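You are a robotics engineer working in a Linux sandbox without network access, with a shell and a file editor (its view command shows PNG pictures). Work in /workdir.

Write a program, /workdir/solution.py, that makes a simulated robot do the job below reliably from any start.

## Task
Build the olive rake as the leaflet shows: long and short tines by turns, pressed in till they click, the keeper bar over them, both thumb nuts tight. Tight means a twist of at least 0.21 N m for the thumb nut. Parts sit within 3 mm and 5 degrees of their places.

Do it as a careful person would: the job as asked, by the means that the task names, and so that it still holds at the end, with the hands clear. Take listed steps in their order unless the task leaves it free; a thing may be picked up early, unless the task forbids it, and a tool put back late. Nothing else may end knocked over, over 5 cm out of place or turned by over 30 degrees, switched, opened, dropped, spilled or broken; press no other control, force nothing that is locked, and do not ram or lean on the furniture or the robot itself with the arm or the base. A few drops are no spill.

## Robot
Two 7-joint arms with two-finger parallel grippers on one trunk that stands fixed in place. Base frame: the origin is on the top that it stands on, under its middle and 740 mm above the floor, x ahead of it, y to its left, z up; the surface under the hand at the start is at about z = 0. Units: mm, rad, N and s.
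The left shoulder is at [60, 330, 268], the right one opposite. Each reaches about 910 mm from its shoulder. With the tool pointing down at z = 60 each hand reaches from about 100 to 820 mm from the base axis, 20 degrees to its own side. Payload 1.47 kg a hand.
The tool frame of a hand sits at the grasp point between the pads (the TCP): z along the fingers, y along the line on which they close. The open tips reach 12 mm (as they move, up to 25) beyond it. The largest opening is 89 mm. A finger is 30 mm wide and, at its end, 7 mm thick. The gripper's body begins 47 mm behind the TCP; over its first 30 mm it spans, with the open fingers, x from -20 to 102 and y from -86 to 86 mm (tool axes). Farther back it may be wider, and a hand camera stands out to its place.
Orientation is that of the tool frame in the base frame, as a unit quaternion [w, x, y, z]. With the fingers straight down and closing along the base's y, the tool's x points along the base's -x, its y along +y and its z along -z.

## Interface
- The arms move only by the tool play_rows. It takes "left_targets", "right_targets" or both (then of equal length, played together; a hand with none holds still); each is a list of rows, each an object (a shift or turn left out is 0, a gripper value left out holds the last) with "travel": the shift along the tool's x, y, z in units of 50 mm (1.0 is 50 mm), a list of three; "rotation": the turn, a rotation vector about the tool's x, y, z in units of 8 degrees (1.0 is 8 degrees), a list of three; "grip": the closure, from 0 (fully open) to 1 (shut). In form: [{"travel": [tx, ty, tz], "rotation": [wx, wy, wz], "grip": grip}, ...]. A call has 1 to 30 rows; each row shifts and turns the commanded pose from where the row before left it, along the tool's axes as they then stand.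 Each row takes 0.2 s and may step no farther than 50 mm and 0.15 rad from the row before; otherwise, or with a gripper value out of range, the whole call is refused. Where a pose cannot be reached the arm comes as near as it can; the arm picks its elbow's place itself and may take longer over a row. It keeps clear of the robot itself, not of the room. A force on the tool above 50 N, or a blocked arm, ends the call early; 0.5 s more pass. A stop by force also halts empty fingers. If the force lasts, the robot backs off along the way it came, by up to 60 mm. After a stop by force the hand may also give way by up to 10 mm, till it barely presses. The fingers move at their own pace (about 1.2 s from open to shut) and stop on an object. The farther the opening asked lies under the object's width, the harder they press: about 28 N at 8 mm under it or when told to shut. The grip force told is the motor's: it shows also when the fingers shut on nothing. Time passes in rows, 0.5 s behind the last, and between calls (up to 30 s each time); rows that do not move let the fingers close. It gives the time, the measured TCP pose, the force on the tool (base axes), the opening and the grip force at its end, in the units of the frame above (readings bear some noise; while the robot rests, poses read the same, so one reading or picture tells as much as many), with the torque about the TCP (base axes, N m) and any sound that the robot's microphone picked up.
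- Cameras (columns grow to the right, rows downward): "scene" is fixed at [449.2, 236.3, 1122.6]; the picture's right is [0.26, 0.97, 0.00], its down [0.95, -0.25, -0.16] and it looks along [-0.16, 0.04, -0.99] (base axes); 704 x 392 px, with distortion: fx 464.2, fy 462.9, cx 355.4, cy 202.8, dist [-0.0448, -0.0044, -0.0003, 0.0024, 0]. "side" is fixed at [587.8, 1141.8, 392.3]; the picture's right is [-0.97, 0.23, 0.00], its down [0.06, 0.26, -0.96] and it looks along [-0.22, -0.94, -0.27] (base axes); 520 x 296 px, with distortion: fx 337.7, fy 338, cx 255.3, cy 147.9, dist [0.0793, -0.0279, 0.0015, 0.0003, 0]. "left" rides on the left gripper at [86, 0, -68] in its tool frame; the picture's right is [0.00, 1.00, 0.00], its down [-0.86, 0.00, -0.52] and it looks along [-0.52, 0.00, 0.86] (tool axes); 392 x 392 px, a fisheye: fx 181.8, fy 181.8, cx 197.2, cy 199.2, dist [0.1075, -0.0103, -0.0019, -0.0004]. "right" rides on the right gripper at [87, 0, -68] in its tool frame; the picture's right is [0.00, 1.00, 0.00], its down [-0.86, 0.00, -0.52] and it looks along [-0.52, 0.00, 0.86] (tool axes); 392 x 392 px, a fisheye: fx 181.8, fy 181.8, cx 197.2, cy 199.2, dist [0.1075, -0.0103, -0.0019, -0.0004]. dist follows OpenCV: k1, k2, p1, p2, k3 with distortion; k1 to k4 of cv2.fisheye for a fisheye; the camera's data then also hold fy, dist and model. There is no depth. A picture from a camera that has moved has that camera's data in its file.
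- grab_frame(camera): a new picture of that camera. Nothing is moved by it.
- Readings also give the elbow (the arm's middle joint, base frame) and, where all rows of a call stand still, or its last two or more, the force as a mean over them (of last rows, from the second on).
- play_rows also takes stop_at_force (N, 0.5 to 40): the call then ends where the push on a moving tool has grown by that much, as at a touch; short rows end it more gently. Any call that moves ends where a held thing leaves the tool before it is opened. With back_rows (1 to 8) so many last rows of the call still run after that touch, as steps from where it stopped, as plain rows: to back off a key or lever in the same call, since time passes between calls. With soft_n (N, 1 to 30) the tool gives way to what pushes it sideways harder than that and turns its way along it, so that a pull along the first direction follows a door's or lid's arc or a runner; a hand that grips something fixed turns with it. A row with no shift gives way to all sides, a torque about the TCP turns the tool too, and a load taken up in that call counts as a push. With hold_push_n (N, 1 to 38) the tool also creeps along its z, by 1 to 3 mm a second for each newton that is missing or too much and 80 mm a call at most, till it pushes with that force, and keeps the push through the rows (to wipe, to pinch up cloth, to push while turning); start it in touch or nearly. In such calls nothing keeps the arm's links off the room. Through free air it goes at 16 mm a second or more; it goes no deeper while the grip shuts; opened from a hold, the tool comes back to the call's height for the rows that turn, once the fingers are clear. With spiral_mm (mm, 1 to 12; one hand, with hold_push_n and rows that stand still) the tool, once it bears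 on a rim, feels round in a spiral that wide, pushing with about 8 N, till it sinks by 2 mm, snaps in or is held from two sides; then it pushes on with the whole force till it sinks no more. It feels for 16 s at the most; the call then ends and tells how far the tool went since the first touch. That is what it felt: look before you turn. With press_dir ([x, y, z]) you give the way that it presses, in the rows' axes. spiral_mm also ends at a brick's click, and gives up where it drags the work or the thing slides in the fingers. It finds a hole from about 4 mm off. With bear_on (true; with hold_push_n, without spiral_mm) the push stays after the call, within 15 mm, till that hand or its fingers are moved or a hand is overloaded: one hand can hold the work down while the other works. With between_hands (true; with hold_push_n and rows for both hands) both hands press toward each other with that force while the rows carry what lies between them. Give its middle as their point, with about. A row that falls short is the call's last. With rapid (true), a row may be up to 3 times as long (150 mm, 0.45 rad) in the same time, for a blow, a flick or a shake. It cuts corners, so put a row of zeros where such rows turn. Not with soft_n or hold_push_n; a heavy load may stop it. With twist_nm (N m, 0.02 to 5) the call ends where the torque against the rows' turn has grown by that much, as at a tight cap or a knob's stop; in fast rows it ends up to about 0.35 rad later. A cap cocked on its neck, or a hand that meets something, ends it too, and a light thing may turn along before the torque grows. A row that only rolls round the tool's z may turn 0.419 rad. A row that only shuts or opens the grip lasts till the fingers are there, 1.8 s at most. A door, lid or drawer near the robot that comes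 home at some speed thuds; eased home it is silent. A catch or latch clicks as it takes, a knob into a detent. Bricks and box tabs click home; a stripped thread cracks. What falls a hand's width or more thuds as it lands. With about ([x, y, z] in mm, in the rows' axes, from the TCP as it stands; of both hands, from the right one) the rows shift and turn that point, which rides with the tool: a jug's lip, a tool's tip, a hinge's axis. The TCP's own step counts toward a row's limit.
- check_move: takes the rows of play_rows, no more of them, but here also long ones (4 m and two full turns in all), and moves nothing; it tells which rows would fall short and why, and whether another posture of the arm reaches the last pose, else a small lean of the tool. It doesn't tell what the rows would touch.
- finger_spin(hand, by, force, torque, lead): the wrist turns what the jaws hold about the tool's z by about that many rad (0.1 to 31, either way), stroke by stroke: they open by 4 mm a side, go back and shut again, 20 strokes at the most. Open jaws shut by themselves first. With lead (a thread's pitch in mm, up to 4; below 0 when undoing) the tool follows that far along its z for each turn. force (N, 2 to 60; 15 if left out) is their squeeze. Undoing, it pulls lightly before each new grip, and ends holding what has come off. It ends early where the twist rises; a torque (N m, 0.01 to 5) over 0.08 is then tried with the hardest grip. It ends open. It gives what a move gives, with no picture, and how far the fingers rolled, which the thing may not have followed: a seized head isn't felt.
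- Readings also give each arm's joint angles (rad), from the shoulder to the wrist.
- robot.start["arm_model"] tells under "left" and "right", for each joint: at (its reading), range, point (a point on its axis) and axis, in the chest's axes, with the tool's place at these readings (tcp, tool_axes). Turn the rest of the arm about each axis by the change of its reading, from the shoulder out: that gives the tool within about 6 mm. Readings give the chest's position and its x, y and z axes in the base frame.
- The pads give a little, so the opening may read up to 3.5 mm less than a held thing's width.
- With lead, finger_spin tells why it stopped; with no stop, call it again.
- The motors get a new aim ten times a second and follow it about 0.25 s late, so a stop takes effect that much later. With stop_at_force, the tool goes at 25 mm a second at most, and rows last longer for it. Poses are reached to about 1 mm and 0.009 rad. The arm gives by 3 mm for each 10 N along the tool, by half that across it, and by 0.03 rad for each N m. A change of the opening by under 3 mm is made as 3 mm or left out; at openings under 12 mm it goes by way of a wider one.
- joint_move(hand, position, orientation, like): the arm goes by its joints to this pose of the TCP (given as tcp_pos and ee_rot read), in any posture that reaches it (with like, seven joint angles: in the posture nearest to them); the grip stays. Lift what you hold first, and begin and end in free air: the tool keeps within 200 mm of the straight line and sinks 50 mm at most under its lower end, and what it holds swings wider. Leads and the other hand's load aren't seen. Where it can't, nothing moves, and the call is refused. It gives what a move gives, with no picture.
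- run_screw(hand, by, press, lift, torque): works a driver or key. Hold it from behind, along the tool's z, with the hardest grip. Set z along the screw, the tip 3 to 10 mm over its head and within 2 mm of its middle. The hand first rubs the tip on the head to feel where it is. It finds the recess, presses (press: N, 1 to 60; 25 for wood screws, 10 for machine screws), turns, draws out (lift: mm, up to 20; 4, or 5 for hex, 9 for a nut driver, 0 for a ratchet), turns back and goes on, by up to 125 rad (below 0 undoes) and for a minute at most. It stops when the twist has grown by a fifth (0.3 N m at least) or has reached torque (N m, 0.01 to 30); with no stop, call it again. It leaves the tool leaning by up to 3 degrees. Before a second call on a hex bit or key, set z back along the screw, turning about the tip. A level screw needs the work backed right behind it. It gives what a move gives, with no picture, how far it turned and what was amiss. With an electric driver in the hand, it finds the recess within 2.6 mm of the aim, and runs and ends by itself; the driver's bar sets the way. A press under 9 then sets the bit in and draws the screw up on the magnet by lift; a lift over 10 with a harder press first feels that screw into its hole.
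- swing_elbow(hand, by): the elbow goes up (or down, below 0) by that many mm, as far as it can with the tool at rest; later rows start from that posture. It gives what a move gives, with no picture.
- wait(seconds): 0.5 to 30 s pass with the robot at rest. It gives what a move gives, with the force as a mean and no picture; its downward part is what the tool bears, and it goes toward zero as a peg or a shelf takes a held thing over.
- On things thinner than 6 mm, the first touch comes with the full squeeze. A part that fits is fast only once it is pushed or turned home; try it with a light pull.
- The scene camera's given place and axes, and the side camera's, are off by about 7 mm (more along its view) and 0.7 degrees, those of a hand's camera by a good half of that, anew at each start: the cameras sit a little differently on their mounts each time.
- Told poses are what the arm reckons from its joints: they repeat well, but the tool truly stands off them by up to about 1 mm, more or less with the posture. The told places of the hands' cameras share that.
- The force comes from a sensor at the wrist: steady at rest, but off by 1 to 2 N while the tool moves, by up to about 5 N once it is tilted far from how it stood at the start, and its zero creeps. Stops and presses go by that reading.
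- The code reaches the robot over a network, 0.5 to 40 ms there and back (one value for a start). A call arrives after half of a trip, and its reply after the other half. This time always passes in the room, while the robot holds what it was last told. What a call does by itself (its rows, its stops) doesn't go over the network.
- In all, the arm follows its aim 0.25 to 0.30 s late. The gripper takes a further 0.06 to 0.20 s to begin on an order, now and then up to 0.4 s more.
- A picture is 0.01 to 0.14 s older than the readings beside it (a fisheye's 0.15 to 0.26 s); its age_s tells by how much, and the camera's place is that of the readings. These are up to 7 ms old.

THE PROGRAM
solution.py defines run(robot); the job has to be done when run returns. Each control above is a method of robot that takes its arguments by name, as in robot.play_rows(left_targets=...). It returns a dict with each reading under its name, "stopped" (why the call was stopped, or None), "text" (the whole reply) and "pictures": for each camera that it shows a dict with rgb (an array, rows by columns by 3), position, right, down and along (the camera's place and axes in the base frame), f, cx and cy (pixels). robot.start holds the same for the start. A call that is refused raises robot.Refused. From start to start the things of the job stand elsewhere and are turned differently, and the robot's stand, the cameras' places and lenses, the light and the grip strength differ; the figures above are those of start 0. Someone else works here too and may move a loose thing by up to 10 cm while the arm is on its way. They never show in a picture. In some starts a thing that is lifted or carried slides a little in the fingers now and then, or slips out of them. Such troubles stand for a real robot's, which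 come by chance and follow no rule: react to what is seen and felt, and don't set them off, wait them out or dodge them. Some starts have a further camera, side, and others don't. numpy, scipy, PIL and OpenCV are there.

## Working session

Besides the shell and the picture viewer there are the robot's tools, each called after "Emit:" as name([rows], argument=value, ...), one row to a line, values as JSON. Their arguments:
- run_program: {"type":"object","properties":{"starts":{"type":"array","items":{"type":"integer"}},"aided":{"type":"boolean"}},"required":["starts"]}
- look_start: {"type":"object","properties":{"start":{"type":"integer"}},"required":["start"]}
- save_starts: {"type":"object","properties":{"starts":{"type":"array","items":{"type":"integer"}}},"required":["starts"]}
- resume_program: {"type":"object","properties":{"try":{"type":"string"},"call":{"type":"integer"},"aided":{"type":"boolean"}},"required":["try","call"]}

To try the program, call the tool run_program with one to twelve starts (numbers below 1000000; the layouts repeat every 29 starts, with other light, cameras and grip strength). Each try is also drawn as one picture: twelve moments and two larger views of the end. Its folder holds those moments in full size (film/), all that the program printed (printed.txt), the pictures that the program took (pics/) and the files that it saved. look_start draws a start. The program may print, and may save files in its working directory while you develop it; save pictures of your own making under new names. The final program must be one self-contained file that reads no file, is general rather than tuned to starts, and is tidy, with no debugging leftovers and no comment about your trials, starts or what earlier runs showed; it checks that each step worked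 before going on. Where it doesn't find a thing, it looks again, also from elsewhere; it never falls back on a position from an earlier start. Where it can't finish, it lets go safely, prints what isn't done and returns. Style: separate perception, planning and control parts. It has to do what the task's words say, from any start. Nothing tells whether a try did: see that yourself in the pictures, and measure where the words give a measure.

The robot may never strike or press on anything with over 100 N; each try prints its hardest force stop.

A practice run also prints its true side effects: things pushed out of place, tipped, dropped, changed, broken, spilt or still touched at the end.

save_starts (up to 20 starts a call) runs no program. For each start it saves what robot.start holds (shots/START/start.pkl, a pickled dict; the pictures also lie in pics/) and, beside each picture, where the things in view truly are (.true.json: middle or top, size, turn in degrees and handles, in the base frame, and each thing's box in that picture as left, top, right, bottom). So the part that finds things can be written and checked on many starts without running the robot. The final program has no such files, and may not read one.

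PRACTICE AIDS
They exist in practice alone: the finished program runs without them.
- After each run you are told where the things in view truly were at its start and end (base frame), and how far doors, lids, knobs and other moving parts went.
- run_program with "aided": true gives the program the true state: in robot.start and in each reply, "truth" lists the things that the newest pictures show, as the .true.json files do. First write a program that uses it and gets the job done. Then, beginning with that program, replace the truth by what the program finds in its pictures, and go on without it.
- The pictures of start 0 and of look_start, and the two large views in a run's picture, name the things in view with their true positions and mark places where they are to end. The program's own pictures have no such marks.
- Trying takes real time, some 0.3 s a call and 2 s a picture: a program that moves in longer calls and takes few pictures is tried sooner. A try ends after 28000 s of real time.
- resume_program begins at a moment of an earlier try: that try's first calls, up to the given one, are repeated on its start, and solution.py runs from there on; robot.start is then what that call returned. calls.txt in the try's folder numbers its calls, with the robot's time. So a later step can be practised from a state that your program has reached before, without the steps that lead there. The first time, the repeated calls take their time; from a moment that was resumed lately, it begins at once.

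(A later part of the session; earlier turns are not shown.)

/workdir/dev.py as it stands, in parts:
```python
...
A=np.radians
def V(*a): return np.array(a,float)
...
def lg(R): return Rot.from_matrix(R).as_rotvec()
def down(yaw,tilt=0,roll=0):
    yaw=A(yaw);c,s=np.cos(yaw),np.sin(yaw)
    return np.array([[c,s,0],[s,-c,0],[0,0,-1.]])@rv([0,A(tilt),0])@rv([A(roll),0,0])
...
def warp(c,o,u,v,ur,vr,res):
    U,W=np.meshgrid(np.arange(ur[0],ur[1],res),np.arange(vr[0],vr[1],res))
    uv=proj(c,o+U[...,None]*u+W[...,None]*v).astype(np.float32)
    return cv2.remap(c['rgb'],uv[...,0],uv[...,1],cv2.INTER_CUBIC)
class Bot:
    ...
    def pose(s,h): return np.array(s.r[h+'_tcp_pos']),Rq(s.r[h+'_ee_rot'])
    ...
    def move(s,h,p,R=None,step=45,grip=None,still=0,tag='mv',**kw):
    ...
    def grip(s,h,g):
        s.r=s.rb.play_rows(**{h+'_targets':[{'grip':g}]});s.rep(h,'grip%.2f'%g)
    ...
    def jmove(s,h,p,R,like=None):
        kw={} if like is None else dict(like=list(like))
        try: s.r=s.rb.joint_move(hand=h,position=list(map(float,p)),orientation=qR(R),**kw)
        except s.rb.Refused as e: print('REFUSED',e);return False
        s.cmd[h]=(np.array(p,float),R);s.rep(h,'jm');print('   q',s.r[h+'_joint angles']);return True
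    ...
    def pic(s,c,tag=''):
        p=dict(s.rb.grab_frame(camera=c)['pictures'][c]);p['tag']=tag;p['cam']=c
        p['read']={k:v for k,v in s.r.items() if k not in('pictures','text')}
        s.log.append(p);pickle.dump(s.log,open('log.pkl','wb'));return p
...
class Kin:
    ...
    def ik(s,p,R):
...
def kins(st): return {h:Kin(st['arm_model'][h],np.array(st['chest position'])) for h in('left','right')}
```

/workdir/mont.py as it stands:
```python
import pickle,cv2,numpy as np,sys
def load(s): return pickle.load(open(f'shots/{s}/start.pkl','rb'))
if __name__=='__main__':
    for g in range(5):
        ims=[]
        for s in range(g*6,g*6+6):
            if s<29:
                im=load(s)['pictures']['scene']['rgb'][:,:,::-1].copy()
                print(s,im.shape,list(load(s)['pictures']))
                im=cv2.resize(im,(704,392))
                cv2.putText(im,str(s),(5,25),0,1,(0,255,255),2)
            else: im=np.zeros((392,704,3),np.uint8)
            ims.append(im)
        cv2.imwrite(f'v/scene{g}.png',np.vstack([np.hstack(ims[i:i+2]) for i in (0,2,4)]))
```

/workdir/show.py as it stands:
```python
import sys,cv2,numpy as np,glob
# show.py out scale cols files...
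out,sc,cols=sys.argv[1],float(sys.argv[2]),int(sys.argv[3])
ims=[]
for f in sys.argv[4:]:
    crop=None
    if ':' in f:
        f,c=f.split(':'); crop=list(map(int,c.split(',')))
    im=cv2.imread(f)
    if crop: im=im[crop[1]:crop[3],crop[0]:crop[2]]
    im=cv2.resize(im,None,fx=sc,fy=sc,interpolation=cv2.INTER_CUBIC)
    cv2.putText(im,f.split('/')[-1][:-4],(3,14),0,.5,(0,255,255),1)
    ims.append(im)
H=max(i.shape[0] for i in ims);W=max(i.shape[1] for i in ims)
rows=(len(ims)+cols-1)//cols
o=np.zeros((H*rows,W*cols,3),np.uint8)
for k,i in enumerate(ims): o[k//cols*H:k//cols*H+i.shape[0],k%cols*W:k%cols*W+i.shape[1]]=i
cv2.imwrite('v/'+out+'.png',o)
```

```bash
cd /workdir; cat > m3.py <<'E'
from dev import *
from mont import load
import json
def truth(s): return json.load(open(f'shots/{s}/pics/000_scene.true.json'))['things']
def frame(s):
    h=[t for t in truth(s) if t['name']=='rake head'][0];H=V(*h['centre'][:2],0);y=A(h['yaw'])
    u=V(np.cos(y),np.sin(y),0);return H,u,np.cross([0,0,1.],u)
if __name__=='__main__':
  ims=[]
  for s in [0,1,2,4,5,10]:
    c=load(s)['pictures']['scene'];H,u,n=frame(s)
    im=warp(c,H,u,-n,(-1000,1000),(-600,500),2.5)[:,:,::-1].copy()
    for x in range(-1000,1000,100): cv2.line(im,(int((x+1000)/2.5),0),(int((x+1000)/2.5),999),(255,255,0) if x else (0,0,255),1)
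    for z in range(-600,500,100): cv2.line(im,(0,int((600+z)/2.5)),(999,int((600+z)/2.5)),(255,255,0) if z else (0,0,255),1)
    ims.append(im)
  cv2.imwrite('v/a.png',np.vstack([np.hstack(ims[i:i+2]) for i in(0,2,4)]))
  for s in range(29):
    H,u,n=frame(s);f=lambda p:np.round([(V(*p[:2],0)-H)@u,(V(*p[:2],0)-H)@n]).astype(int).tolist()
    print(s,'L',f([60,330]),'R',f([60,-330]),'O',f([0,0]),[(t['name'][:5],f(t['centre']),int((t['yaw']-np.degrees(np.arctan2(u[1],u[0]))+90)%180-90) if 'nut' not in t['name'] else '') for t in truth(s) if t['name'] in('keeper bar','thumb nut','leaflet')])
E
python3 m3.py
```

```text
0 L [124, -331] R [591, 136] O [400, -140] [('keepe', [-279, -166], 24), ('thumb', [23, -264], ''), ('thumb', [240, -137], ''), ('leafl', [-57, 176], 3)]
1 L [24, -331] R [491, 136] O [300, -140] [('keepe', [-154, -228], -3), ('thumb', [205, -160], ''), ('thumb', [311, -246], ''), ('leafl', [-125, 274], -1)]
2 L [-591, 136] R [-124, -331] O [-400, -140] [('keepe', [-137, -182], 1), ('thumb', [206, -195], ''), ('thumb', [286, -165], ''), ('leafl', [-66, 241], -2)]
3 L [124, -331] R [591, 136] O [400, -140] [('keepe', [-223, -214], 41), ('thumb', [192, -100], ''), ('thumb', [332, -82], ''), ('leafl', [-63, 180], 3)]
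4 L [-491, 136] R [-24, -331] O [-300, -140] [('keepe', [-56, -152], 5), ('thumb', [205, -57], ''), ('thumb', [186, -250], ''), ('leafl', [5, 209], 8)]
5 L [-491, 136] R [-24, -331] O [-300, -140] [('keepe', [-28, -131], -15), ('thumb', [194, -131], ''), ('thumb', [239, -240], ''), ('leafl', [25, 264], 15)]
6 L [-591, 136] R [-124, -331] O [-400, -140] [('keepe', [-172, -200], -2), ('thumb', [170, -113], ''), ('thumb', [191, -180], ''), ('leafl', [-8, 261], -18)]
7 L [124, -331] R [591, 136] O [400, -140] [('keepe', [-220, -197], -11), ('thumb', [213, -179], ''), ('thumb', [284, -88], ''), ('leafl', [-120, 173], 6)]
8 L [-491, 136] R [-24, -331] O [-300, -140] [('keepe', [-106, -229], -5), ('thumb', [211, -188], ''), ('thumb', [354, -248], ''), ('leafl', [62, 216], 9)]
9 L [124, -331] R [591, 136] O [400, -140] [('keepe', [-178, -116], -13), ('thumb', [48, -190], ''), ('thumb', [233, -100], ''), ('leafl', [-117, 192], 5)]
10 L [124, -331] R [591, 136] O [400, -140] [('keepe', [-280, -168], -6), ('thumb', [299, 53], ''), ('thumb', [304, -194], ''), ('leafl', [-45, 298], -11)]
11 L [24, -331] R [491, 136] O [300, -140] [('keepe', [-247, -167], -16), ('thumb', [19, -103], ''), ('thumb', [180, -201], ''), ('leafl', [-110, 220], 16)]
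12 L [-591, 136] R [-124, -331] O [-400, -140] [('keepe', [-143, -146], 3), ('thumb', [216, -166], ''), ('thumb', [221, -106], ''), ('leafl', [-45, 178], -2)]
13 L [-591, 136] R [-124, -331] O [-400, -140] [('keepe', [-158, -139], -13), ('thumb', [280, -148], ''), ('thumb', [375, -95], ''), ('leafl', [9, 303], -7)]
14 L [124, -331] R [591, 136] O [400, -140] [('keepe', [-266, -222], -45), ('thumb', [257, -151], ''), ('thumb', [316, -153], ''), ('leafl', [-124, 252], 5)]
15 L [124, -331] R [591, 136] O [400, -140] [('keepe', [-253, -235], 30), ('thumb', [96, -156], ''), ('thumb', [216, -148], ''), ('leafl', [16, 291], 3)]
16 L [124, -331] R [591, 136] O [400, -140] [('keepe', [-127, -237], 33), ('thumb', [316, -80], ''), ('thumb', [269, -182], ''), ('leafl', [28, 272], -15)]
17 L [124, -331] R [591, 136] O [400, -140] [('keepe', [-234, -218], -20), ('thumb', [168, -91], ''), ('thumb', [329, -93], ''), ('leafl', [-110, 230], -13)]
18 L [124, -331] R [591, 136] O [400, -140] [('keepe', [-188, -160], 9), ('thumb', [176, -248], ''), ('thumb', [271, -172], ''), ('leafl', [34, 201], -4)]
19 L [124, -331] R [591, 136] O [400, -140] [('keepe', [-213, -209], -39), ('thumb', [60, -95], ''), ('thumb', [309, -134], ''), ('leafl', [-78, 250], 12)]
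20 L [124, -331] R [591, 136] O [400, -140] [('keepe', [-271, -163], -26), ('thumb', [121, -117], ''), ('thumb', [300, -116], ''), ('leafl', [-46, 296], 2)]
21 L [124, -331] R [591, 136] O [400, -140] [('keepe', [-233, -138], -16), ('thumb', [127, -78], ''), ('thumb', [306, 46], ''), ('leafl', [-49, 236], 17)]
22 L [-591, 136] R [-124, -331] O [-400, -140] [('keepe', [-286, -223], -3), ('thumb', [277, -202], ''), ('thumb', [293, -81], ''), ('leafl', [4, 245], 18)]
23 L [-591, 136] R [-124, -331] O [-400, -140] [('keepe', [-141, -178], 3), ('thumb', [155, -129], ''), ('thumb', [269, -242], ''), ('leafl', [102, 242], 13)]
24 L [124, -331] R [591, 136] O [400, -140] [('keepe', [-194, -218], 16), ('thumb', [86, -122], ''), ('thumb', [317, -109], ''), ('leafl', [-88, 220], 7)]
25 L [124, -331] R [591, 136] O [400, -140] [('keepe', [-180, -152], 15), ('thumb', [201, -115], ''), ('thumb', [276, -287], ''), ('leafl', [-47, 241], 7)]
26 L [-591, 136] R [-124, -331] O [-400, -140] [('keepe', [-129, -182], -15), ('thumb', [86, -285], ''), ('thumb', [255, -104], ''), ('leafl', [52, 207], 4)]
27 L [124, -331] R [591, 136] O [400, -140] [('keepe', [-117, -175], -5), ('thumb', [189, -74], ''), ('thumb', [290, -69], ''), ('leafl', [-135, 267], -7)]
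28 L [124, -331] R [591, 136] O [400, -140] [('keepe', [-203, -182], -4), ('thumb', [127, -156], ''), ('thumb', [268, -114], ''), ('leafl', [-98, 243], -17)]
```

View /workdir/v/a.png

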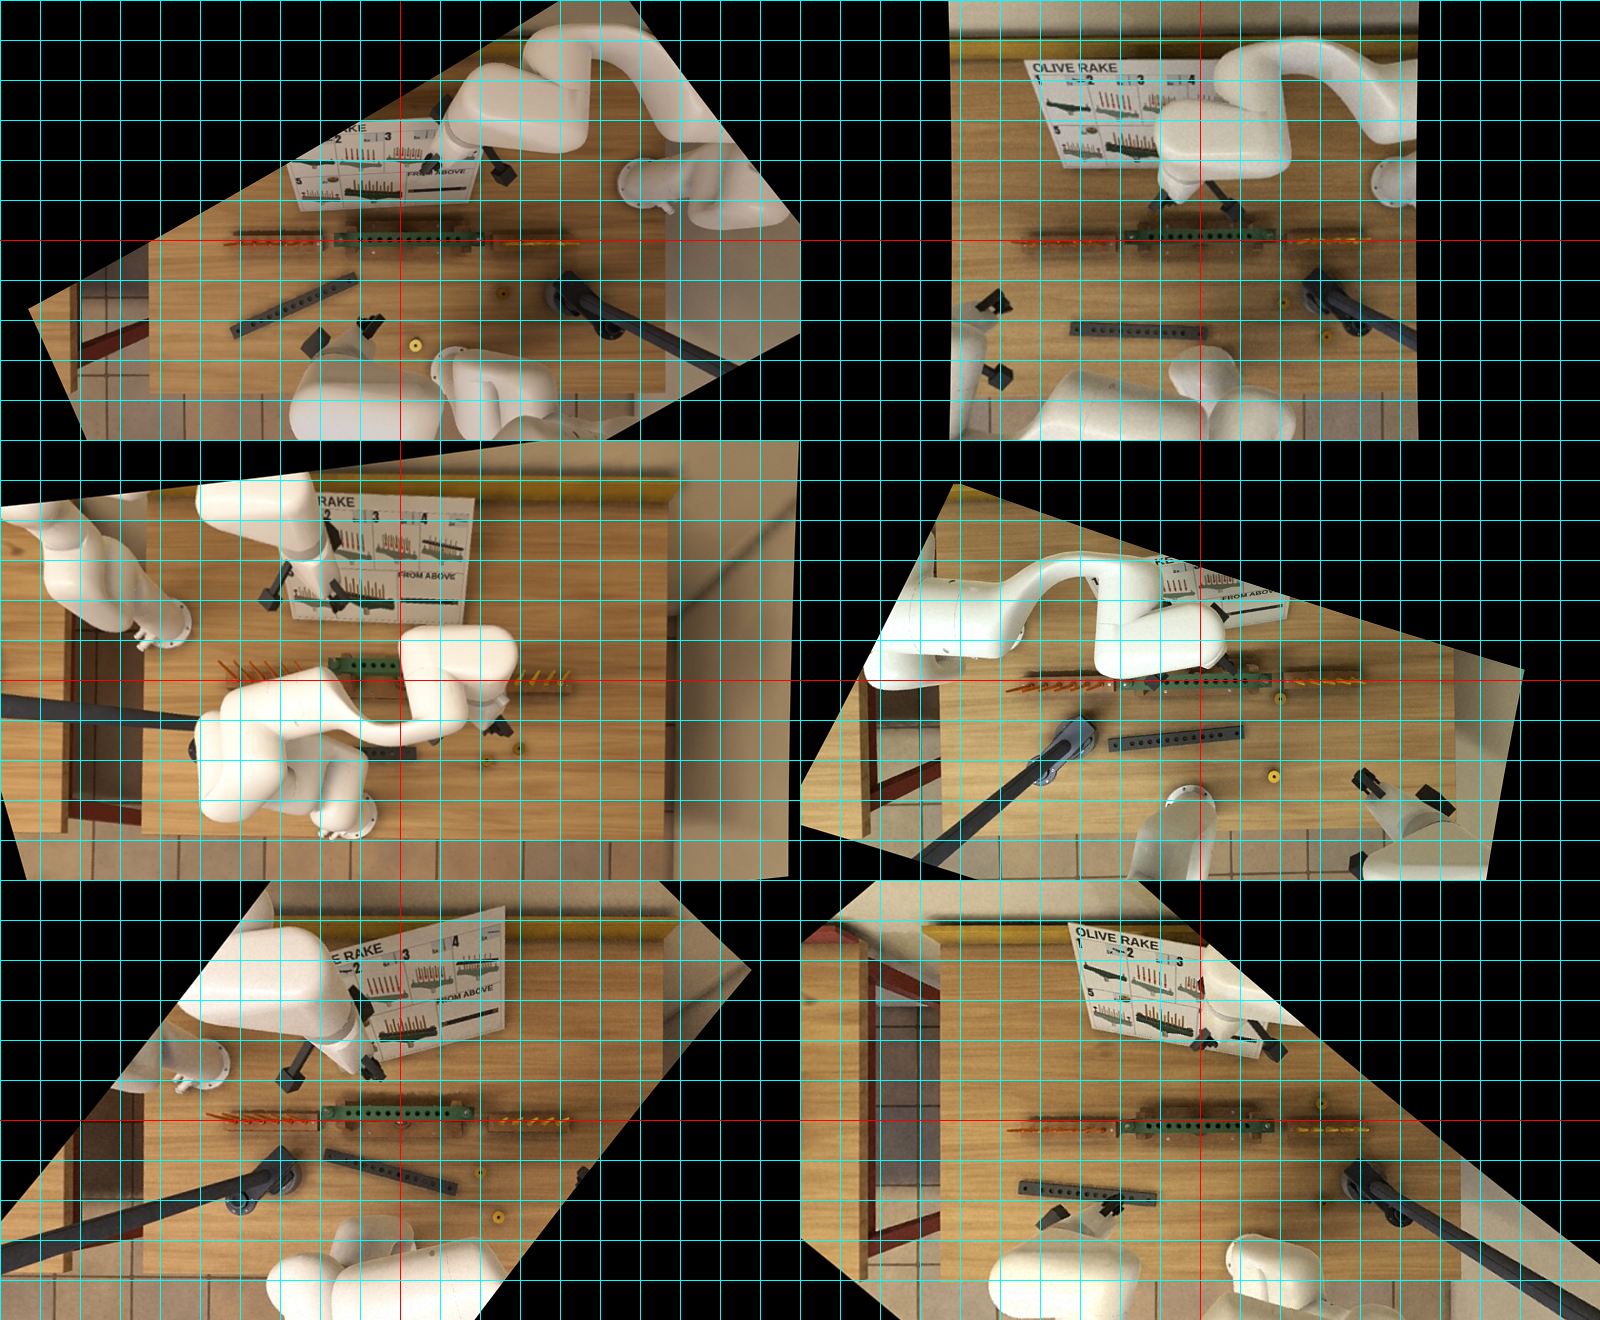

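```bash
cd /workdir; cat >> dev.py <<'E'
def _go(s,h,p,R=None,tol=None,**kw):
    p=np.array(p,float);R=s.cmd[h][1] if R is None else R
    s.move(h,p,R,**kw)
    if s.r['stopped']: return
    a,B=s.pose(h)
    if np.linalg.norm(a-p)>1.5 or np.linalg.norm(lg(B@R.T))>.012: s.cmd[h]=(a,B)
    for _ in range(3):
        a,B=s.pose(h)
        if tol is None or (np.linalg.norm(a-p)<tol and np.linalg.norm(lg(B@R.T))<.003): break
        s.cmd[h]=(a,B);s.move(h,p,R,tag='  fix')
Bot.go=_go
E
cat > solution.py <<'E'
import sys; sys.path.insert(0,'/workdir')
from dev import *
def run(robot):
    b=Bot(robot);L='left';Rr='right';K=kins(robot.start)
    H=V(381.8,183.8,0);u=V(1,1,0)/2**.5;n=V(-1,1,0)/2**.5;Z=V(0,0,1)
    b.go(Rr,H-u*300-n*270+Z*420,down(135))
    print(b.r['right_joint angles'],b.r['right_elbow'])
    p,R=H+Z*400,down(45);b.jmove(L,p,R,K[L].ik(p,R))
    b.grip(L,.8)
    jobs=[(235+34*i,160,-110+44*i) for i in range(6)]+[(-242-34*i,130,88-44*i) for i in range(5)]
    for ru,z,hu in jobs:
        T=H+u*ru+n*10;P=H+u*hu;zt=330 if z>150 else 390
        b.go(L,T+Z*zt,R)
        b.go(L,T+Z*(z+40),R,tol=.4)
        b.go(L,T+Z*z,R,step=15)
        b.grip(L,1)
        b.go(L,T+Z*(z+25),R,step=12)
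        b.go(L,T+Z*zt,R)
        b.go(L,P+Z*zt,R,tol=.4)
        b.go(L,P+Z*(z+88+24),R,tol=.4)
        b.move(L,P+Z*(z+88-3),R,step=3,stop_at_force=4)
        p0=b.cmd[L][0]
        b.move(L,p0-Z*12,R,step=2)
        b.move(L,p0+Z*0.5,R,step=4)
        if hu==88: b.pic(L);b.pic('side')
        b.grip(L,.8)
        b.go(L,P+Z*zt,R)
    b.pic('side');b.pic('scene')
E
cat > m4.py <<'E'
from m3 import *
ims=[]
for s in [0,1,2,5,10,11]:
    c=load(s)['pictures']['scene'];H,u,n=frame(s)
    im=warp(c,H+V(0,0,-740),u,-n,(-1000,1000),(-800,900),3.5)[:,:,::-1].copy()
    for x in range(-1000,1000,100): cv2.line(im,(int((x+1000)/3.5),0),(int((x+1000)/3.5),999),(255,255,0) if x else (0,0,255),1)
    for z in range(-800,900,100): cv2.line(im,(0,int((800+z)/3.5)),(999,int((800+z)/3.5)),(255,255,0) if z else (0,0,255),1)
    ims.append(im)
cv2.imwrite('v/a.png',np.vstack([np.hstack(ims[i:i+3]) for i in(0,3)]))
E
python3 m4.py
```

```text
(no output)
```

View /workdir/v/a.png

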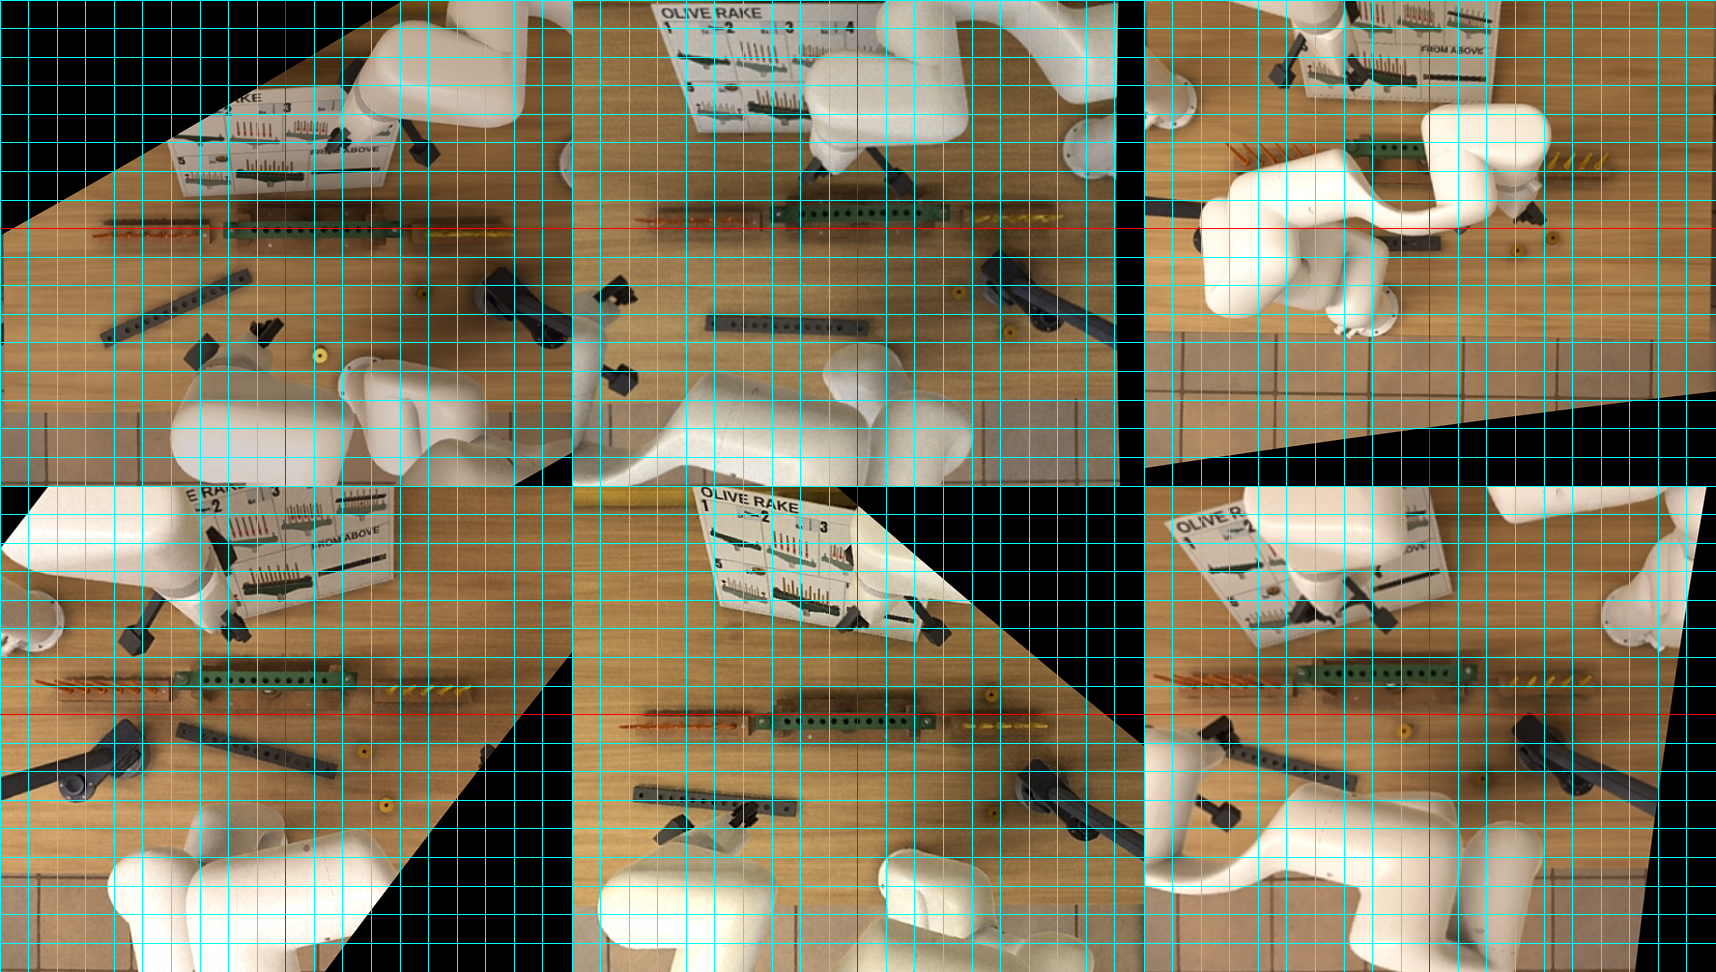

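Emit:
run_program(starts=[0])

```text
start 0: the program ran to its end; ended at 321 s after 249 calls; force stops 0; side effects: none; picture: runs/007_start0/film.png
truly, at the start (base frame, mm): keeper bar middle [462.0, 499.0, 6.0], turned -111.0 degrees; long tine middle [661.0, 477.0, 89.0], turned -135.0 degrees; long tine middle [637.0, 453.0, 89.0], turned -135.0 degrees; long tine middle [613.0, 429.0, 89.0], turned -135.0 degrees; long tine middle [589.0, 405.0, 89.0], turned -135.0 degrees; long tine middle [565.0, 381.0, 89.0], turned -135.0 degrees; long tine middle [541.0, 357.0, 89.0], turned -135.0 degrees; short tine middle [204.0, 20.0, 69.0], turned -135.0 degrees; short tine middle [180.0, -4.0, 69.0], turned -135.0 degrees; short tine middle [156.0, -28.0, 69.0], turned -135.0 degrees; short tine middle [132.0, -52.0, 69.0], turned -135.0 degrees; short tine middle [107.0, -76.0, 69.0], turned -135.0 degrees; thumb nut middle [179.0, 355.0, 8.0], turned 128.0 degrees; thumb nut middle [115.0, 111.0, 8.0], turned -156.0 degrees; leaflet middle [547.0, 100.0, 133.0], turned -132.0 degrees; rake head middle [382.0, 184.0, 88.0], turned -135.0 degrees
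truly, at the end (base frame, mm): keeper bar middle [462.0, 499.0, 6.0], turned -111.0 degrees; long tine middle [460.0, 262.0, 177.0], turned -135.0 degrees; long tine middle [429.0, 231.0, 177.0], turned -135.0 degrees; long tine middle [397.0, 200.0, 178.0], turned -134.0 degrees; long tine middle [366.0, 169.0, 177.0], turned -135.0 degrees; long tine middle [335.0, 137.0, 177.0], turned -135.0 degrees; long tine middle [304.0, 106.0, 177.0], turned -136.0 degrees; short tine middle [444.0, 246.0, 158.0], turned -135.0 degrees; short tine middle [413.0, 215.0, 158.0], turned -135.0 degrees; short tine middle [382.0, 184.0, 157.0], turned -134.0 degrees; short tine middle [351.0, 153.0, 157.0], turned -135.0 degrees; short tine middle [320.0, 122.0, 158.0], turned -135.0 degrees; thumb nut middle [179.0, 355.0, 8.0], turned 128.0 degrees; thumb nut middle [115.0, 111.0, 8.0], turned -156.0 degrees; rake head middle [382.0, 184.0, 88.0], turned -135.0 degrees; leaflet middle [547.0, 100.0, 133.0], turned -132.0 degrees
 p[107.5 -76.5 169.6] e[ 0.06 -0.08 -0.4 ] w[-3.7  -1.53 -1.36] F[0.0, 0.1, 0.1] M[-0.01, 0.01, 0.01] W18.1 G0.0  
298.2   fix left p[107.1 -76.5 170.5] e[-0.34 -0.08  0.5 ] w[ 5.23 -2.16  4.95] F[0.0, -0.2, 0.0] M[0.02, 0.01, 0.01] W18.1 G0.0  
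299.4 mv left p[106.9 -76.4 130.9] e[-0.54  0.02  0.9 ] w[ 5.99 -4.01  4.95] F[0.1, 0.5, 0.3] M[-0.07, 0.02, 0.01] W18.1 G0.0  
300.6 grip1.00 left p[107.  -76.5 130.8] e[-0.44 -0.08  0.8 ] w[8.47 5.67 4.95] F[-0.1, 0.3, 0.2] M[-0.05, -0.02, 0.0] W6.3 G26.9  
301.8 mv left p[107.1 -76.5 155.7] e[-0.34 -0.08  0.7 ] w[8.47 5.67 4.95] F[0.1, 0.3, 0.0] M[-0.05, 0.01, 0.01] W6.3 G26.9  
303.5 mv left p[107.8 -77.7 389.9] e[ 0.36 -1.28 -0.1 ] w[8.47 5.67 4.95] F[0.3, 0.2, -0.2] M[-0.04, 0.04, 0.0] W6.3 G26.8  
306.3 mv left p[318.8 120.6 391.6] e[-0.77 -0.97  1.6 ] w[ 4.46 -0.32  4.95] F[0.1, 0.2, 0.1] M[-0.04, 0.02, 0.01] W6.3 G26.9  
307.8   fix left p[319.6 122.3 389.2] e[ 0.03  0.73 -0.8 ] w[ 2.61 -1.08 -3.97] F[0.1, 0.0, -0.1] M[0.0, 0.01, 0.01] W6.3 G27.4  
308.6   fix left p[320.5 121.2 390.4] e[ 0.93 -0.37  0.4 ] w[-5.23  2.16  4.95] F[0.1, 0.2, -0.1] M[-0.04, 0.01, 0.0] W6.3 G27.4  
309.4   fix left p[319.3 121.6 390. ] e[-0.27  0.03  0.  ] w[ 2.61 -1.08 -3.97] F[-0.1, 0.3, 0.0] M[-0.05, -0.01, 0.0] W6.3 G27.0  
310.7 mv left p[318.3 122.4 242.1] e[-1.27  0.83  0.1 ] w[ 2.61 -1.08 -3.97] F[-0.1, 0.1, 0.3] M[-0.02, -0.02, 0.0] W6.3 G27.6  
311.5   fix left p[319.8 121.1 241.8] e[ 0.23 -0.47 -0.2 ] w[ 3.69  1.53 -3.97] F[-0.1, 0.0, 0.0] M[-0.01, -0.01, 0.0] W6.3 G27.2  
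312.3   fix left p[320.1 122.1 242.2] e[0.53 0.53 0.2 ] w[-5.23  2.16  4.95] F[-0.3, -0.1, 0.2] M[0.0, -0.05, 0.01] W6.3 G27.2  
313.1   fix left p[319.7 121.1 241.9] e[ 0.13 -0.47 -0.1 ] w[ 4.46 -0.32 -3.97] F[-0.1, 0.0, 0.1] M[-0.01, -0.02, 0.01] W6.3 G27.7  
315.5 mv left p[319.8 120.7 220. ] e[ 0.23 -0.87  5.  ] w[ 1.85  0.77 -3.97] F[0.2, 0.2, 1.0] M[-0.09, 0.0, 0.0] W6.3 G27.4 stopped in row 9 (left hand): the force on the tool changed  
317.3 mv left p[321.9 119.1 219.4] e[ 2.1 -1.6 11.4] w[ -4.33 -10.45   4.95] F[-2.0, 1.3, 21.0] M[0.11, 0.16, 0.01] W6.3 G27.6  
318.6 mv left p[319.3 121.  220.5] e[-0.5  0.3  0. ] w[ 1.53 -3.7   4.95] F[0.5, 0.4, -0.2] M[-0.06, -0.05, 0.0] W6.3 G27.2  
319.6 grip0.80 left p[319.3 121.  220.4] e[-0.5  0.3 -0.1] w[ 1.53 -3.7   4.95] F[-0.1, 0.4, 0.0] M[-0.07, -0.01, 0.0] W18.1 G0.0  
321.0 mv left p[318.6 122.5 389.8] e[-0.97  0.93 -0.2 ] w[-2.16 -5.23  4.95] F[0.3, 0.2, 0.0] M[-0.03, 0.05, 0.0] W18.1 G0.0
```

```bash
cd /workdir; grep -A2 "stopped in" runs/007_start0/printed.txt | cut -c1-175 | grep -v '^--'| sed 's/stopped in.*//' ; sed -n 1,32p runs/007_start0/printed.txt | cut -c1-100; tail -3 runs/007_start0/calls.txt;P=runs/007_start0/pics; python3 show.py a 2 2 $(ls $P/[12]*left.png) $(ls $P/[12]*side.png)
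```

```text
28.5 mv left p[304.2 105.7 248.7] e[ 0.18 -0.32  3.7 ] w[2.93 3.38 6.8 ] F[0.3, 0.1, 0.7] M[-0.06, 0.01, 0.0] W6.3 G26.8 
30.3 mv left p[305.2 105.1 247.5] e[ 1.  -0.6 10.8] w[-2.17 -5.23 -1.36] F[-1.9, 2.5, 19.7] M[0.08, 0.27, -0.01] W6.3 G27.4  ['heard: snap']
31.7 mv left p[303.5 106.4 247.8] e[-0.7  0.7 -1.4] w[ 1.85  0.77 -1.36] F[0.5, 0.2, -2.8] M[-0.1, 0.02, -0.01] W6.3 G27.1  
56.8 mv left p[335.7 137.2 248.7] e[0.57 0.07 3.7 ] w[1.85 0.77 4.95] F[-0.1, 0.7, 0.7] M[-0.1, -0.01, 0.0] W6.3 G27.4 
58.6 mv left p[336.7 136.1 247.5] e[ 1.  -1.1 10.8] w[-4.78 -4.14 -3.97] F[-3.9, 1.5, 19.6] M[0.06, 0.29, 0.0] W6.3 G26.4  ['heard: snap']
60.0 mv left p[334.9 138.2 247.7] e[-0.8  1.  -1.5] w[-1.85 -0.77 -1.36] F[0.4, -0.1, -2.8] M[0.0, -0.04, -0.01] W6.3 G27.0  
83.0 mv left p[366.2 168.  249.4] e[-0.04 -0.24  4.4 ] w[ 1.85  0.77 -1.36] F[0.2, 0.0, 0.8] M[0.0, -0.02, 0.0] W6.3 G26.9 
84.8 mv left p[367.9 167.4 248. ] e[ 1.7 -0.6 10.6] w[-4.01 -5.99 -3.97] F[-3.8, 1.3, 19.2] M[0.1, 0.28, 0.01] W6.3 G28.0  ['heard: snap']
86.1 mv left p[365.7 168.4 247.9] e[-0.5  0.4 -2. ] w[ 0.    0.   -3.97] F[0.5, -0.1, -3.5] M[-0.02, 0.04, 0.0] W6.3 G27.1  
111.0 mv left p[396.6 199.4 249.8] e[-0.76  0.04  4.8 ] w[-0.77  1.85 -3.97] F[0.8, 0.0, 0.9] M[-0.03, 0.0, 0.0] W6.3 G27.5 
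112.8 mv left p[400.  198.5 249.4] e[ 3.4 -0.9 11.6] w[ 3.06 -7.39 -1.36] F[-1.2, 0.6, 19.9] M[0.08, 0.23, 0.0] W6.3 G27.0  
114.2 mv left p[397.1 199.9 249.7] e[ 0.5  0.5 -0.6] w[ 4.46 -0.32 -3.97] F[0.8, -0.3, 0.5] M[0.01, -0.1, 0.0] W6.3 G27.3  
138.8 mv left p[428.1 230.  248.9] e[-0.37 -0.47  3.9 ] w[-1.85 -0.77  4.95] F[0.2, 0.1, 1.0] M[-0.01, -0.01, 0.0] W6.3 G27.1 
140.6 mv left p[430.  229.6 247.6] e[ 1.9 -0.4 10.7] w[ 3.38 -2.93 -3.97] F[-3.6, 1.0, 18.6] M[0.03, 0.19, -0.02] W6.3 G26.7  ['heard: snap']
142.0 mv left p[427.8 230.3 247.5] e[-0.3  0.3 -1.9] w[ 5.54  2.3  -3.97] F[0.3, -0.4, -3.0] M[0.0, -0.06, 0.01] W6.3 G27.4  
165.3 mv left p[459.8 261.3 248.9] e[ 0.22 -0.28  3.9 ] w[ 2.3  -5.54  3.11] F[0.3, 0.2, 1.0] M[-0.02, 0.05, 0.0] W6.3 G26.9 
167.1 mv left p[461.7 261.1 247.8] e[ 1.9 -0.2 10.9] w[-3.7  -1.53  3.11] F[-4.0, 0.8, 18.5] M[0.09, 0.29, 0.0] W6.3 G27.2  ['heard: snap']
168.4 mv left p[459.4 261.9 247.6] e[-0.4  0.6 -1.8] w[-3.38  2.93  3.11] F[0.3, 0.0, -1.5] M[-0.01, -0.04, 0.0] W6.3 G27.3  
196.3 mv left p[444.2 245.8 219.1] e[ 0.17 -0.23  4.1 ] w[5.54 2.3  3.11] F[0.3, 0.3, 0.8] M[-0.05, 0.01, 0.0] W6.3 G27.6 
198.1 mv left p[446.6 245.5 218.8] e[ 2.4 -0.3 11.7] w[  2.75 -11.86   3.11] F[-1.9, 0.7, 19.3] M[0.01, 0.15, 0.01] W6.3 G27.2  
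199.5 mv left p[444.  245.7 219.7] e[-0.2 -0.1  0.1] w[ 3.38 -2.93  3.11] F[0.8, 0.2, 0.3] M[0.15, -0.02, 0.0] W6.3 G27.3  
226.3 mv left p[413.1 214.3 220. ] e[ 0.19 -0.61  5.  ] w[-4.46  0.32 -5.82] F[0.5, 0.1, 0.7] M[-0.04, -0.06, 0.0] W6.3 G27.1 
228.1 mv left p[415.8 213.9 219.4] e[ 2.7 -0.4 11.4] w[-6.94 -9.36  2.34] F[-2.1, 0.4, 20.2] M[0.05, 0.17, 0.01] W6.3 G26.9  
229.5 mv left p[412.8 214.7 220.3] e[-0.3  0.4 -0.2] w[-2.61  1.08  0.49] F[0.2, 0.4, 0.2] M[-0.04, 0.0, 0.0] W6.3 G26.7  
255.6 mv left p[381.8 183.  220.2] e[ 0.  -0.8  5.2] w[ 1.53 -3.7  -1.36] F[0.2, 0.3, 0.8] M[-0.05, 0.02, 0.01] W6.3 G27.2 
257.3 mv left p[384.1 182.  218.8] e[ 2.3 -1.  10.6] w[-0.32 -4.46  7.57] F[-3.1, 1.0, 19.1] M[0.04, 0.19, 0.0] W6.3 G26.9  ['heard: snap']
258.7 mv left p[381.  183.6 218.8] e[-0.8  0.6 -1.9] w[2.93 3.38 6.8 ] F[0.2, -0.2, -3.5] M[-0.01, -0.01, 0.02] W6.3 G27.1  
286.3 mv left p[350.8 152.7 220.3] e[0.11 0.01 5.3 ] w[ 4.46 -0.32 -3.97] F[0.0, -0.1, 1.2] M[-0.02, -0.02, 0.01] W6.3 G27.1 
288.1 mv left p[352.4 151.6 218.7] e[ 1.6 -1.1 10.4] w[-5.86 -6.76  4.95] F[-4.6, 1.7, 20.3] M[0.05, 0.24, 0.02] W6.3 G27.2  ['heard: snap']
289.4 mv left p[350.2 153.4 218.7] e[-0.6  0.7 -2.1] w[-3.69 -1.53  6.8 ] F[0.6, 0.2, -3.5] M[-0.03, -0.03, 0.0] W6.3 G27.8  
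315.5 mv left p[319.8 120.7 220. ] e[ 0.23 -0.87  5.  ] w[ 1.85  0.77 -3.97] F[0.2, 0.2, 1.0] M[-0.09, 0.0, 0.0] W6.3 G27.4 
317.3 mv left p[321.9 119.1 219.4] e[ 2.1 -1.6 11.4] w[ -4.33 -10.45   4.95] F[-2.0, 1.3, 21.0] M[0.11, 0.16, 0.01] W6.3 G27.6  
318.6 mv left p[319.3 121.  220.5] e[-0.5  0.3  0. ] w[ 1.53 -3.7   4.95] F[0.5, 0.4, -0.2] M[-0.06, -0.05, 0.0] W6.3 G27.2  
2.1 mv right p[ 360.7 -220.   419.8] e[ 0.11 -0.75 -0.2 ] w[ 5.23  2.16 -0.49] F[-0.2, -0.2, -0.3] M
[0.379, -0.476, -0.021, 1.937, -0.003, 1.681, -1.995] [-21.1, -363.0, 551.9]
4.5 jm left p[381.5 183.6 400.3] e[-0.3 -0.2  0.3] w[ 0.76 -1.85  2.34] F[-0.2, 0.1, -0.1] M[-0.03, 
   q [0.452, -0.389, -0.017, 1.93, -0.009, 1.602, 1.222]
6.3 grip0.80 left p[381.6 183.6 400.2] e[-0.2 -0.2  0.2] w[ 0.77 -1.85 -1.36] F[-0.2, 0.2, 0.0] M[-0
8.8 mv left p[540.8 356.4 330.4] e[-0.1  -0.64  0.4 ] w[ 0.77 -1.85 -1.36] F[0.3, 0.0, -0.2] M[0.0, 
10.8 mv left p[540.4 356.7 199.7] e[-0.5  -0.34 -0.3 ] w[ 0.77 -1.85 -1.36] F[0.3, 0.3, 0.0] M[-0.05
11.6   fix left p[541.6 357.4 200.8] e[0.7  0.36 0.8 ] w[ 0.77 -1.85 -1.36] F[0.1, 0.4, -0.1] M[-0.0
12.3   fix left p[540.5 356.7 199.9] e[-0.4  -0.34 -0.1 ] w[ 0.77 -1.85 -1.36] F[0.1, 0.4, -0.1] M[-
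13.1   fix left p[541.4 357.9 199.8] e[ 0.5   0.86 -0.2 ] w[-3.83  9.23  6.8 ] F[0.5, 0.4, -0.4] M[-
14.2 mv left p[541.3 357.7 159.8] e[ 0.4   0.66 -0.2 ] w[-3.83  9.23  6.8 ] F[0.3, 0.2, 0.0] M[-0.03
15.6 grip1.00 left p[541.2 357.7 159.6] e[-0.1  0.  -0.2] w[0. 0. 0.] F[0.4, -0.1, 0.1] M[0.01, 0.06
16.8 mv left p[540.  356.2 184.9] e[-0.9  -0.84 -0.1 ] w[ 1.85  0.77 -1.36] F[0.2, 0.3, 0.0] M[-0.04
18.3 mv left p[539.7 356.5 330.1] e[-1.2  -0.54  0.1 ] w[ 1.53 -3.7  -1.36] F[0.1, 0.2, -0.1] M[-0.0
20.5 mv left p[301.7 106.8 328.9] e[-2.32  0.78 -1.1 ] w[ 2.3  -5.54  0.49] F[0.5, 0.5, 0.2] M[-0.07
21.2   fix left p[304.4 105.7 329.9] e[ 0.38 -0.32 -0.1 ] w[ 1.53 -3.7  -1.36] F[0.3, 0.3, -0.2] M[-
22.0   fix left p[304.6 105.8 329.8] e[ 0.58 -0.22 -0.2 ] w[-4.91  6.63 -1.36] F[0.3, 0.3, -0.1] M[-
22.8   fix left p[303.7 105.8 329.8] e[-0.32 -0.22 -0.2 ] w[ 4.78  4.14 -1.36] F[0.5, 0.1, -0.1] M[-
23.8 mv left p[303.5 106.7 271.8] e[-0.52  0.68 -0.2 ] w[ 2.3  -5.54 -1.36] F[0.1, 0.2, 0.0] M[-0.04
24.5   fix left p[304.2 105.8 272.4] e[ 0.18 -0.22  0.4 ] w[ 4.78  4.14 -1.36] F[0.4, 0.0, -0.1] M[-
25.3   fix left p[304.1 105.9 272.3] e[ 0.08 -0.12  0.3 ] w[-7.39 -3.06 -1.36] F[0.1, 0.1, 0.0] M[-0
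26.1   fix left p[303.9 106.  271.9] e[-0.12 -0.02 -0.1 ] w[4.78 4.14 6.8 ] F[0.3, 0.1, -0.3] M[-0.0
28.5 mv left p[304.2 105.7 248.7] e[ 0.18 -0.32  3.7 ] w[2.93 3.38 6.8 ] F[0.3, 0.1, 0.7] M[-0.06, 0
30.3 mv left p[305.2 105.1 247.5] e[ 1.  -0.6 10.8] w[-2.17 -5.23 -1.36] F[-1.9, 2.5, 19.7] M[0.08, 
31.7 mv left p[303.5 106.4 247.8] e[-0.7  0.7 -1.4] w[ 1.85  0.77 -1.36] F[0.5, 0.2, -2.8] M[-0.1, 0
32.8 grip0.80 left p[303.6 106.3 248.8] e[-0.6  0.6 -0.4] w[ 2.93  3.38 -1.36] F[0.1, 0.4, 0.0] M[-0
33.8 mv left p[303.4 106.6 329.8] e[-0.62  0.58 -0.2 ] w[1.85 0.77 0.49] F[0.0, 0.1, -0.2] M[-0.02, 
37.0 mv left p[564.8 379.9 329.6] e[-0.14 -1.18 -0.4 ] w[ 3.7   1.53 -1.36] F[-0.2, 0.2, 0.3] M[-0.0
38.9 mv left p[565.2 380.9 199. ] e[ 0.26 -0.18 -1.  ] w[ 2.93  3.38 -1.36] F[0.1, 0.1, 0.2] M[-0.01
39.8   fix left p[564.5 380.8 200. ] e[-0.44 -0.28  0.  ] w[-2.93 -3.38 -1.36] F[0.3, -0.1, -0.3] M[
40.5   fix left p[565.  381.6 200.2] e[0.06 0.52 0.2 ] w[-1.85 -0.77 -1.36] F[0.2, 0.1, -0.2] M[-0.0
41.3   fix left p[565.  381.5 200.3] e[0.06 0.42 0.3 ] w[-2.93 -3.38 -1.36] F[0.2, 0.2, -0.1] M[-0.0
247 321.0 s play_rows
248 321.0 s grab_frame
249 321.0 s grab_frame
```

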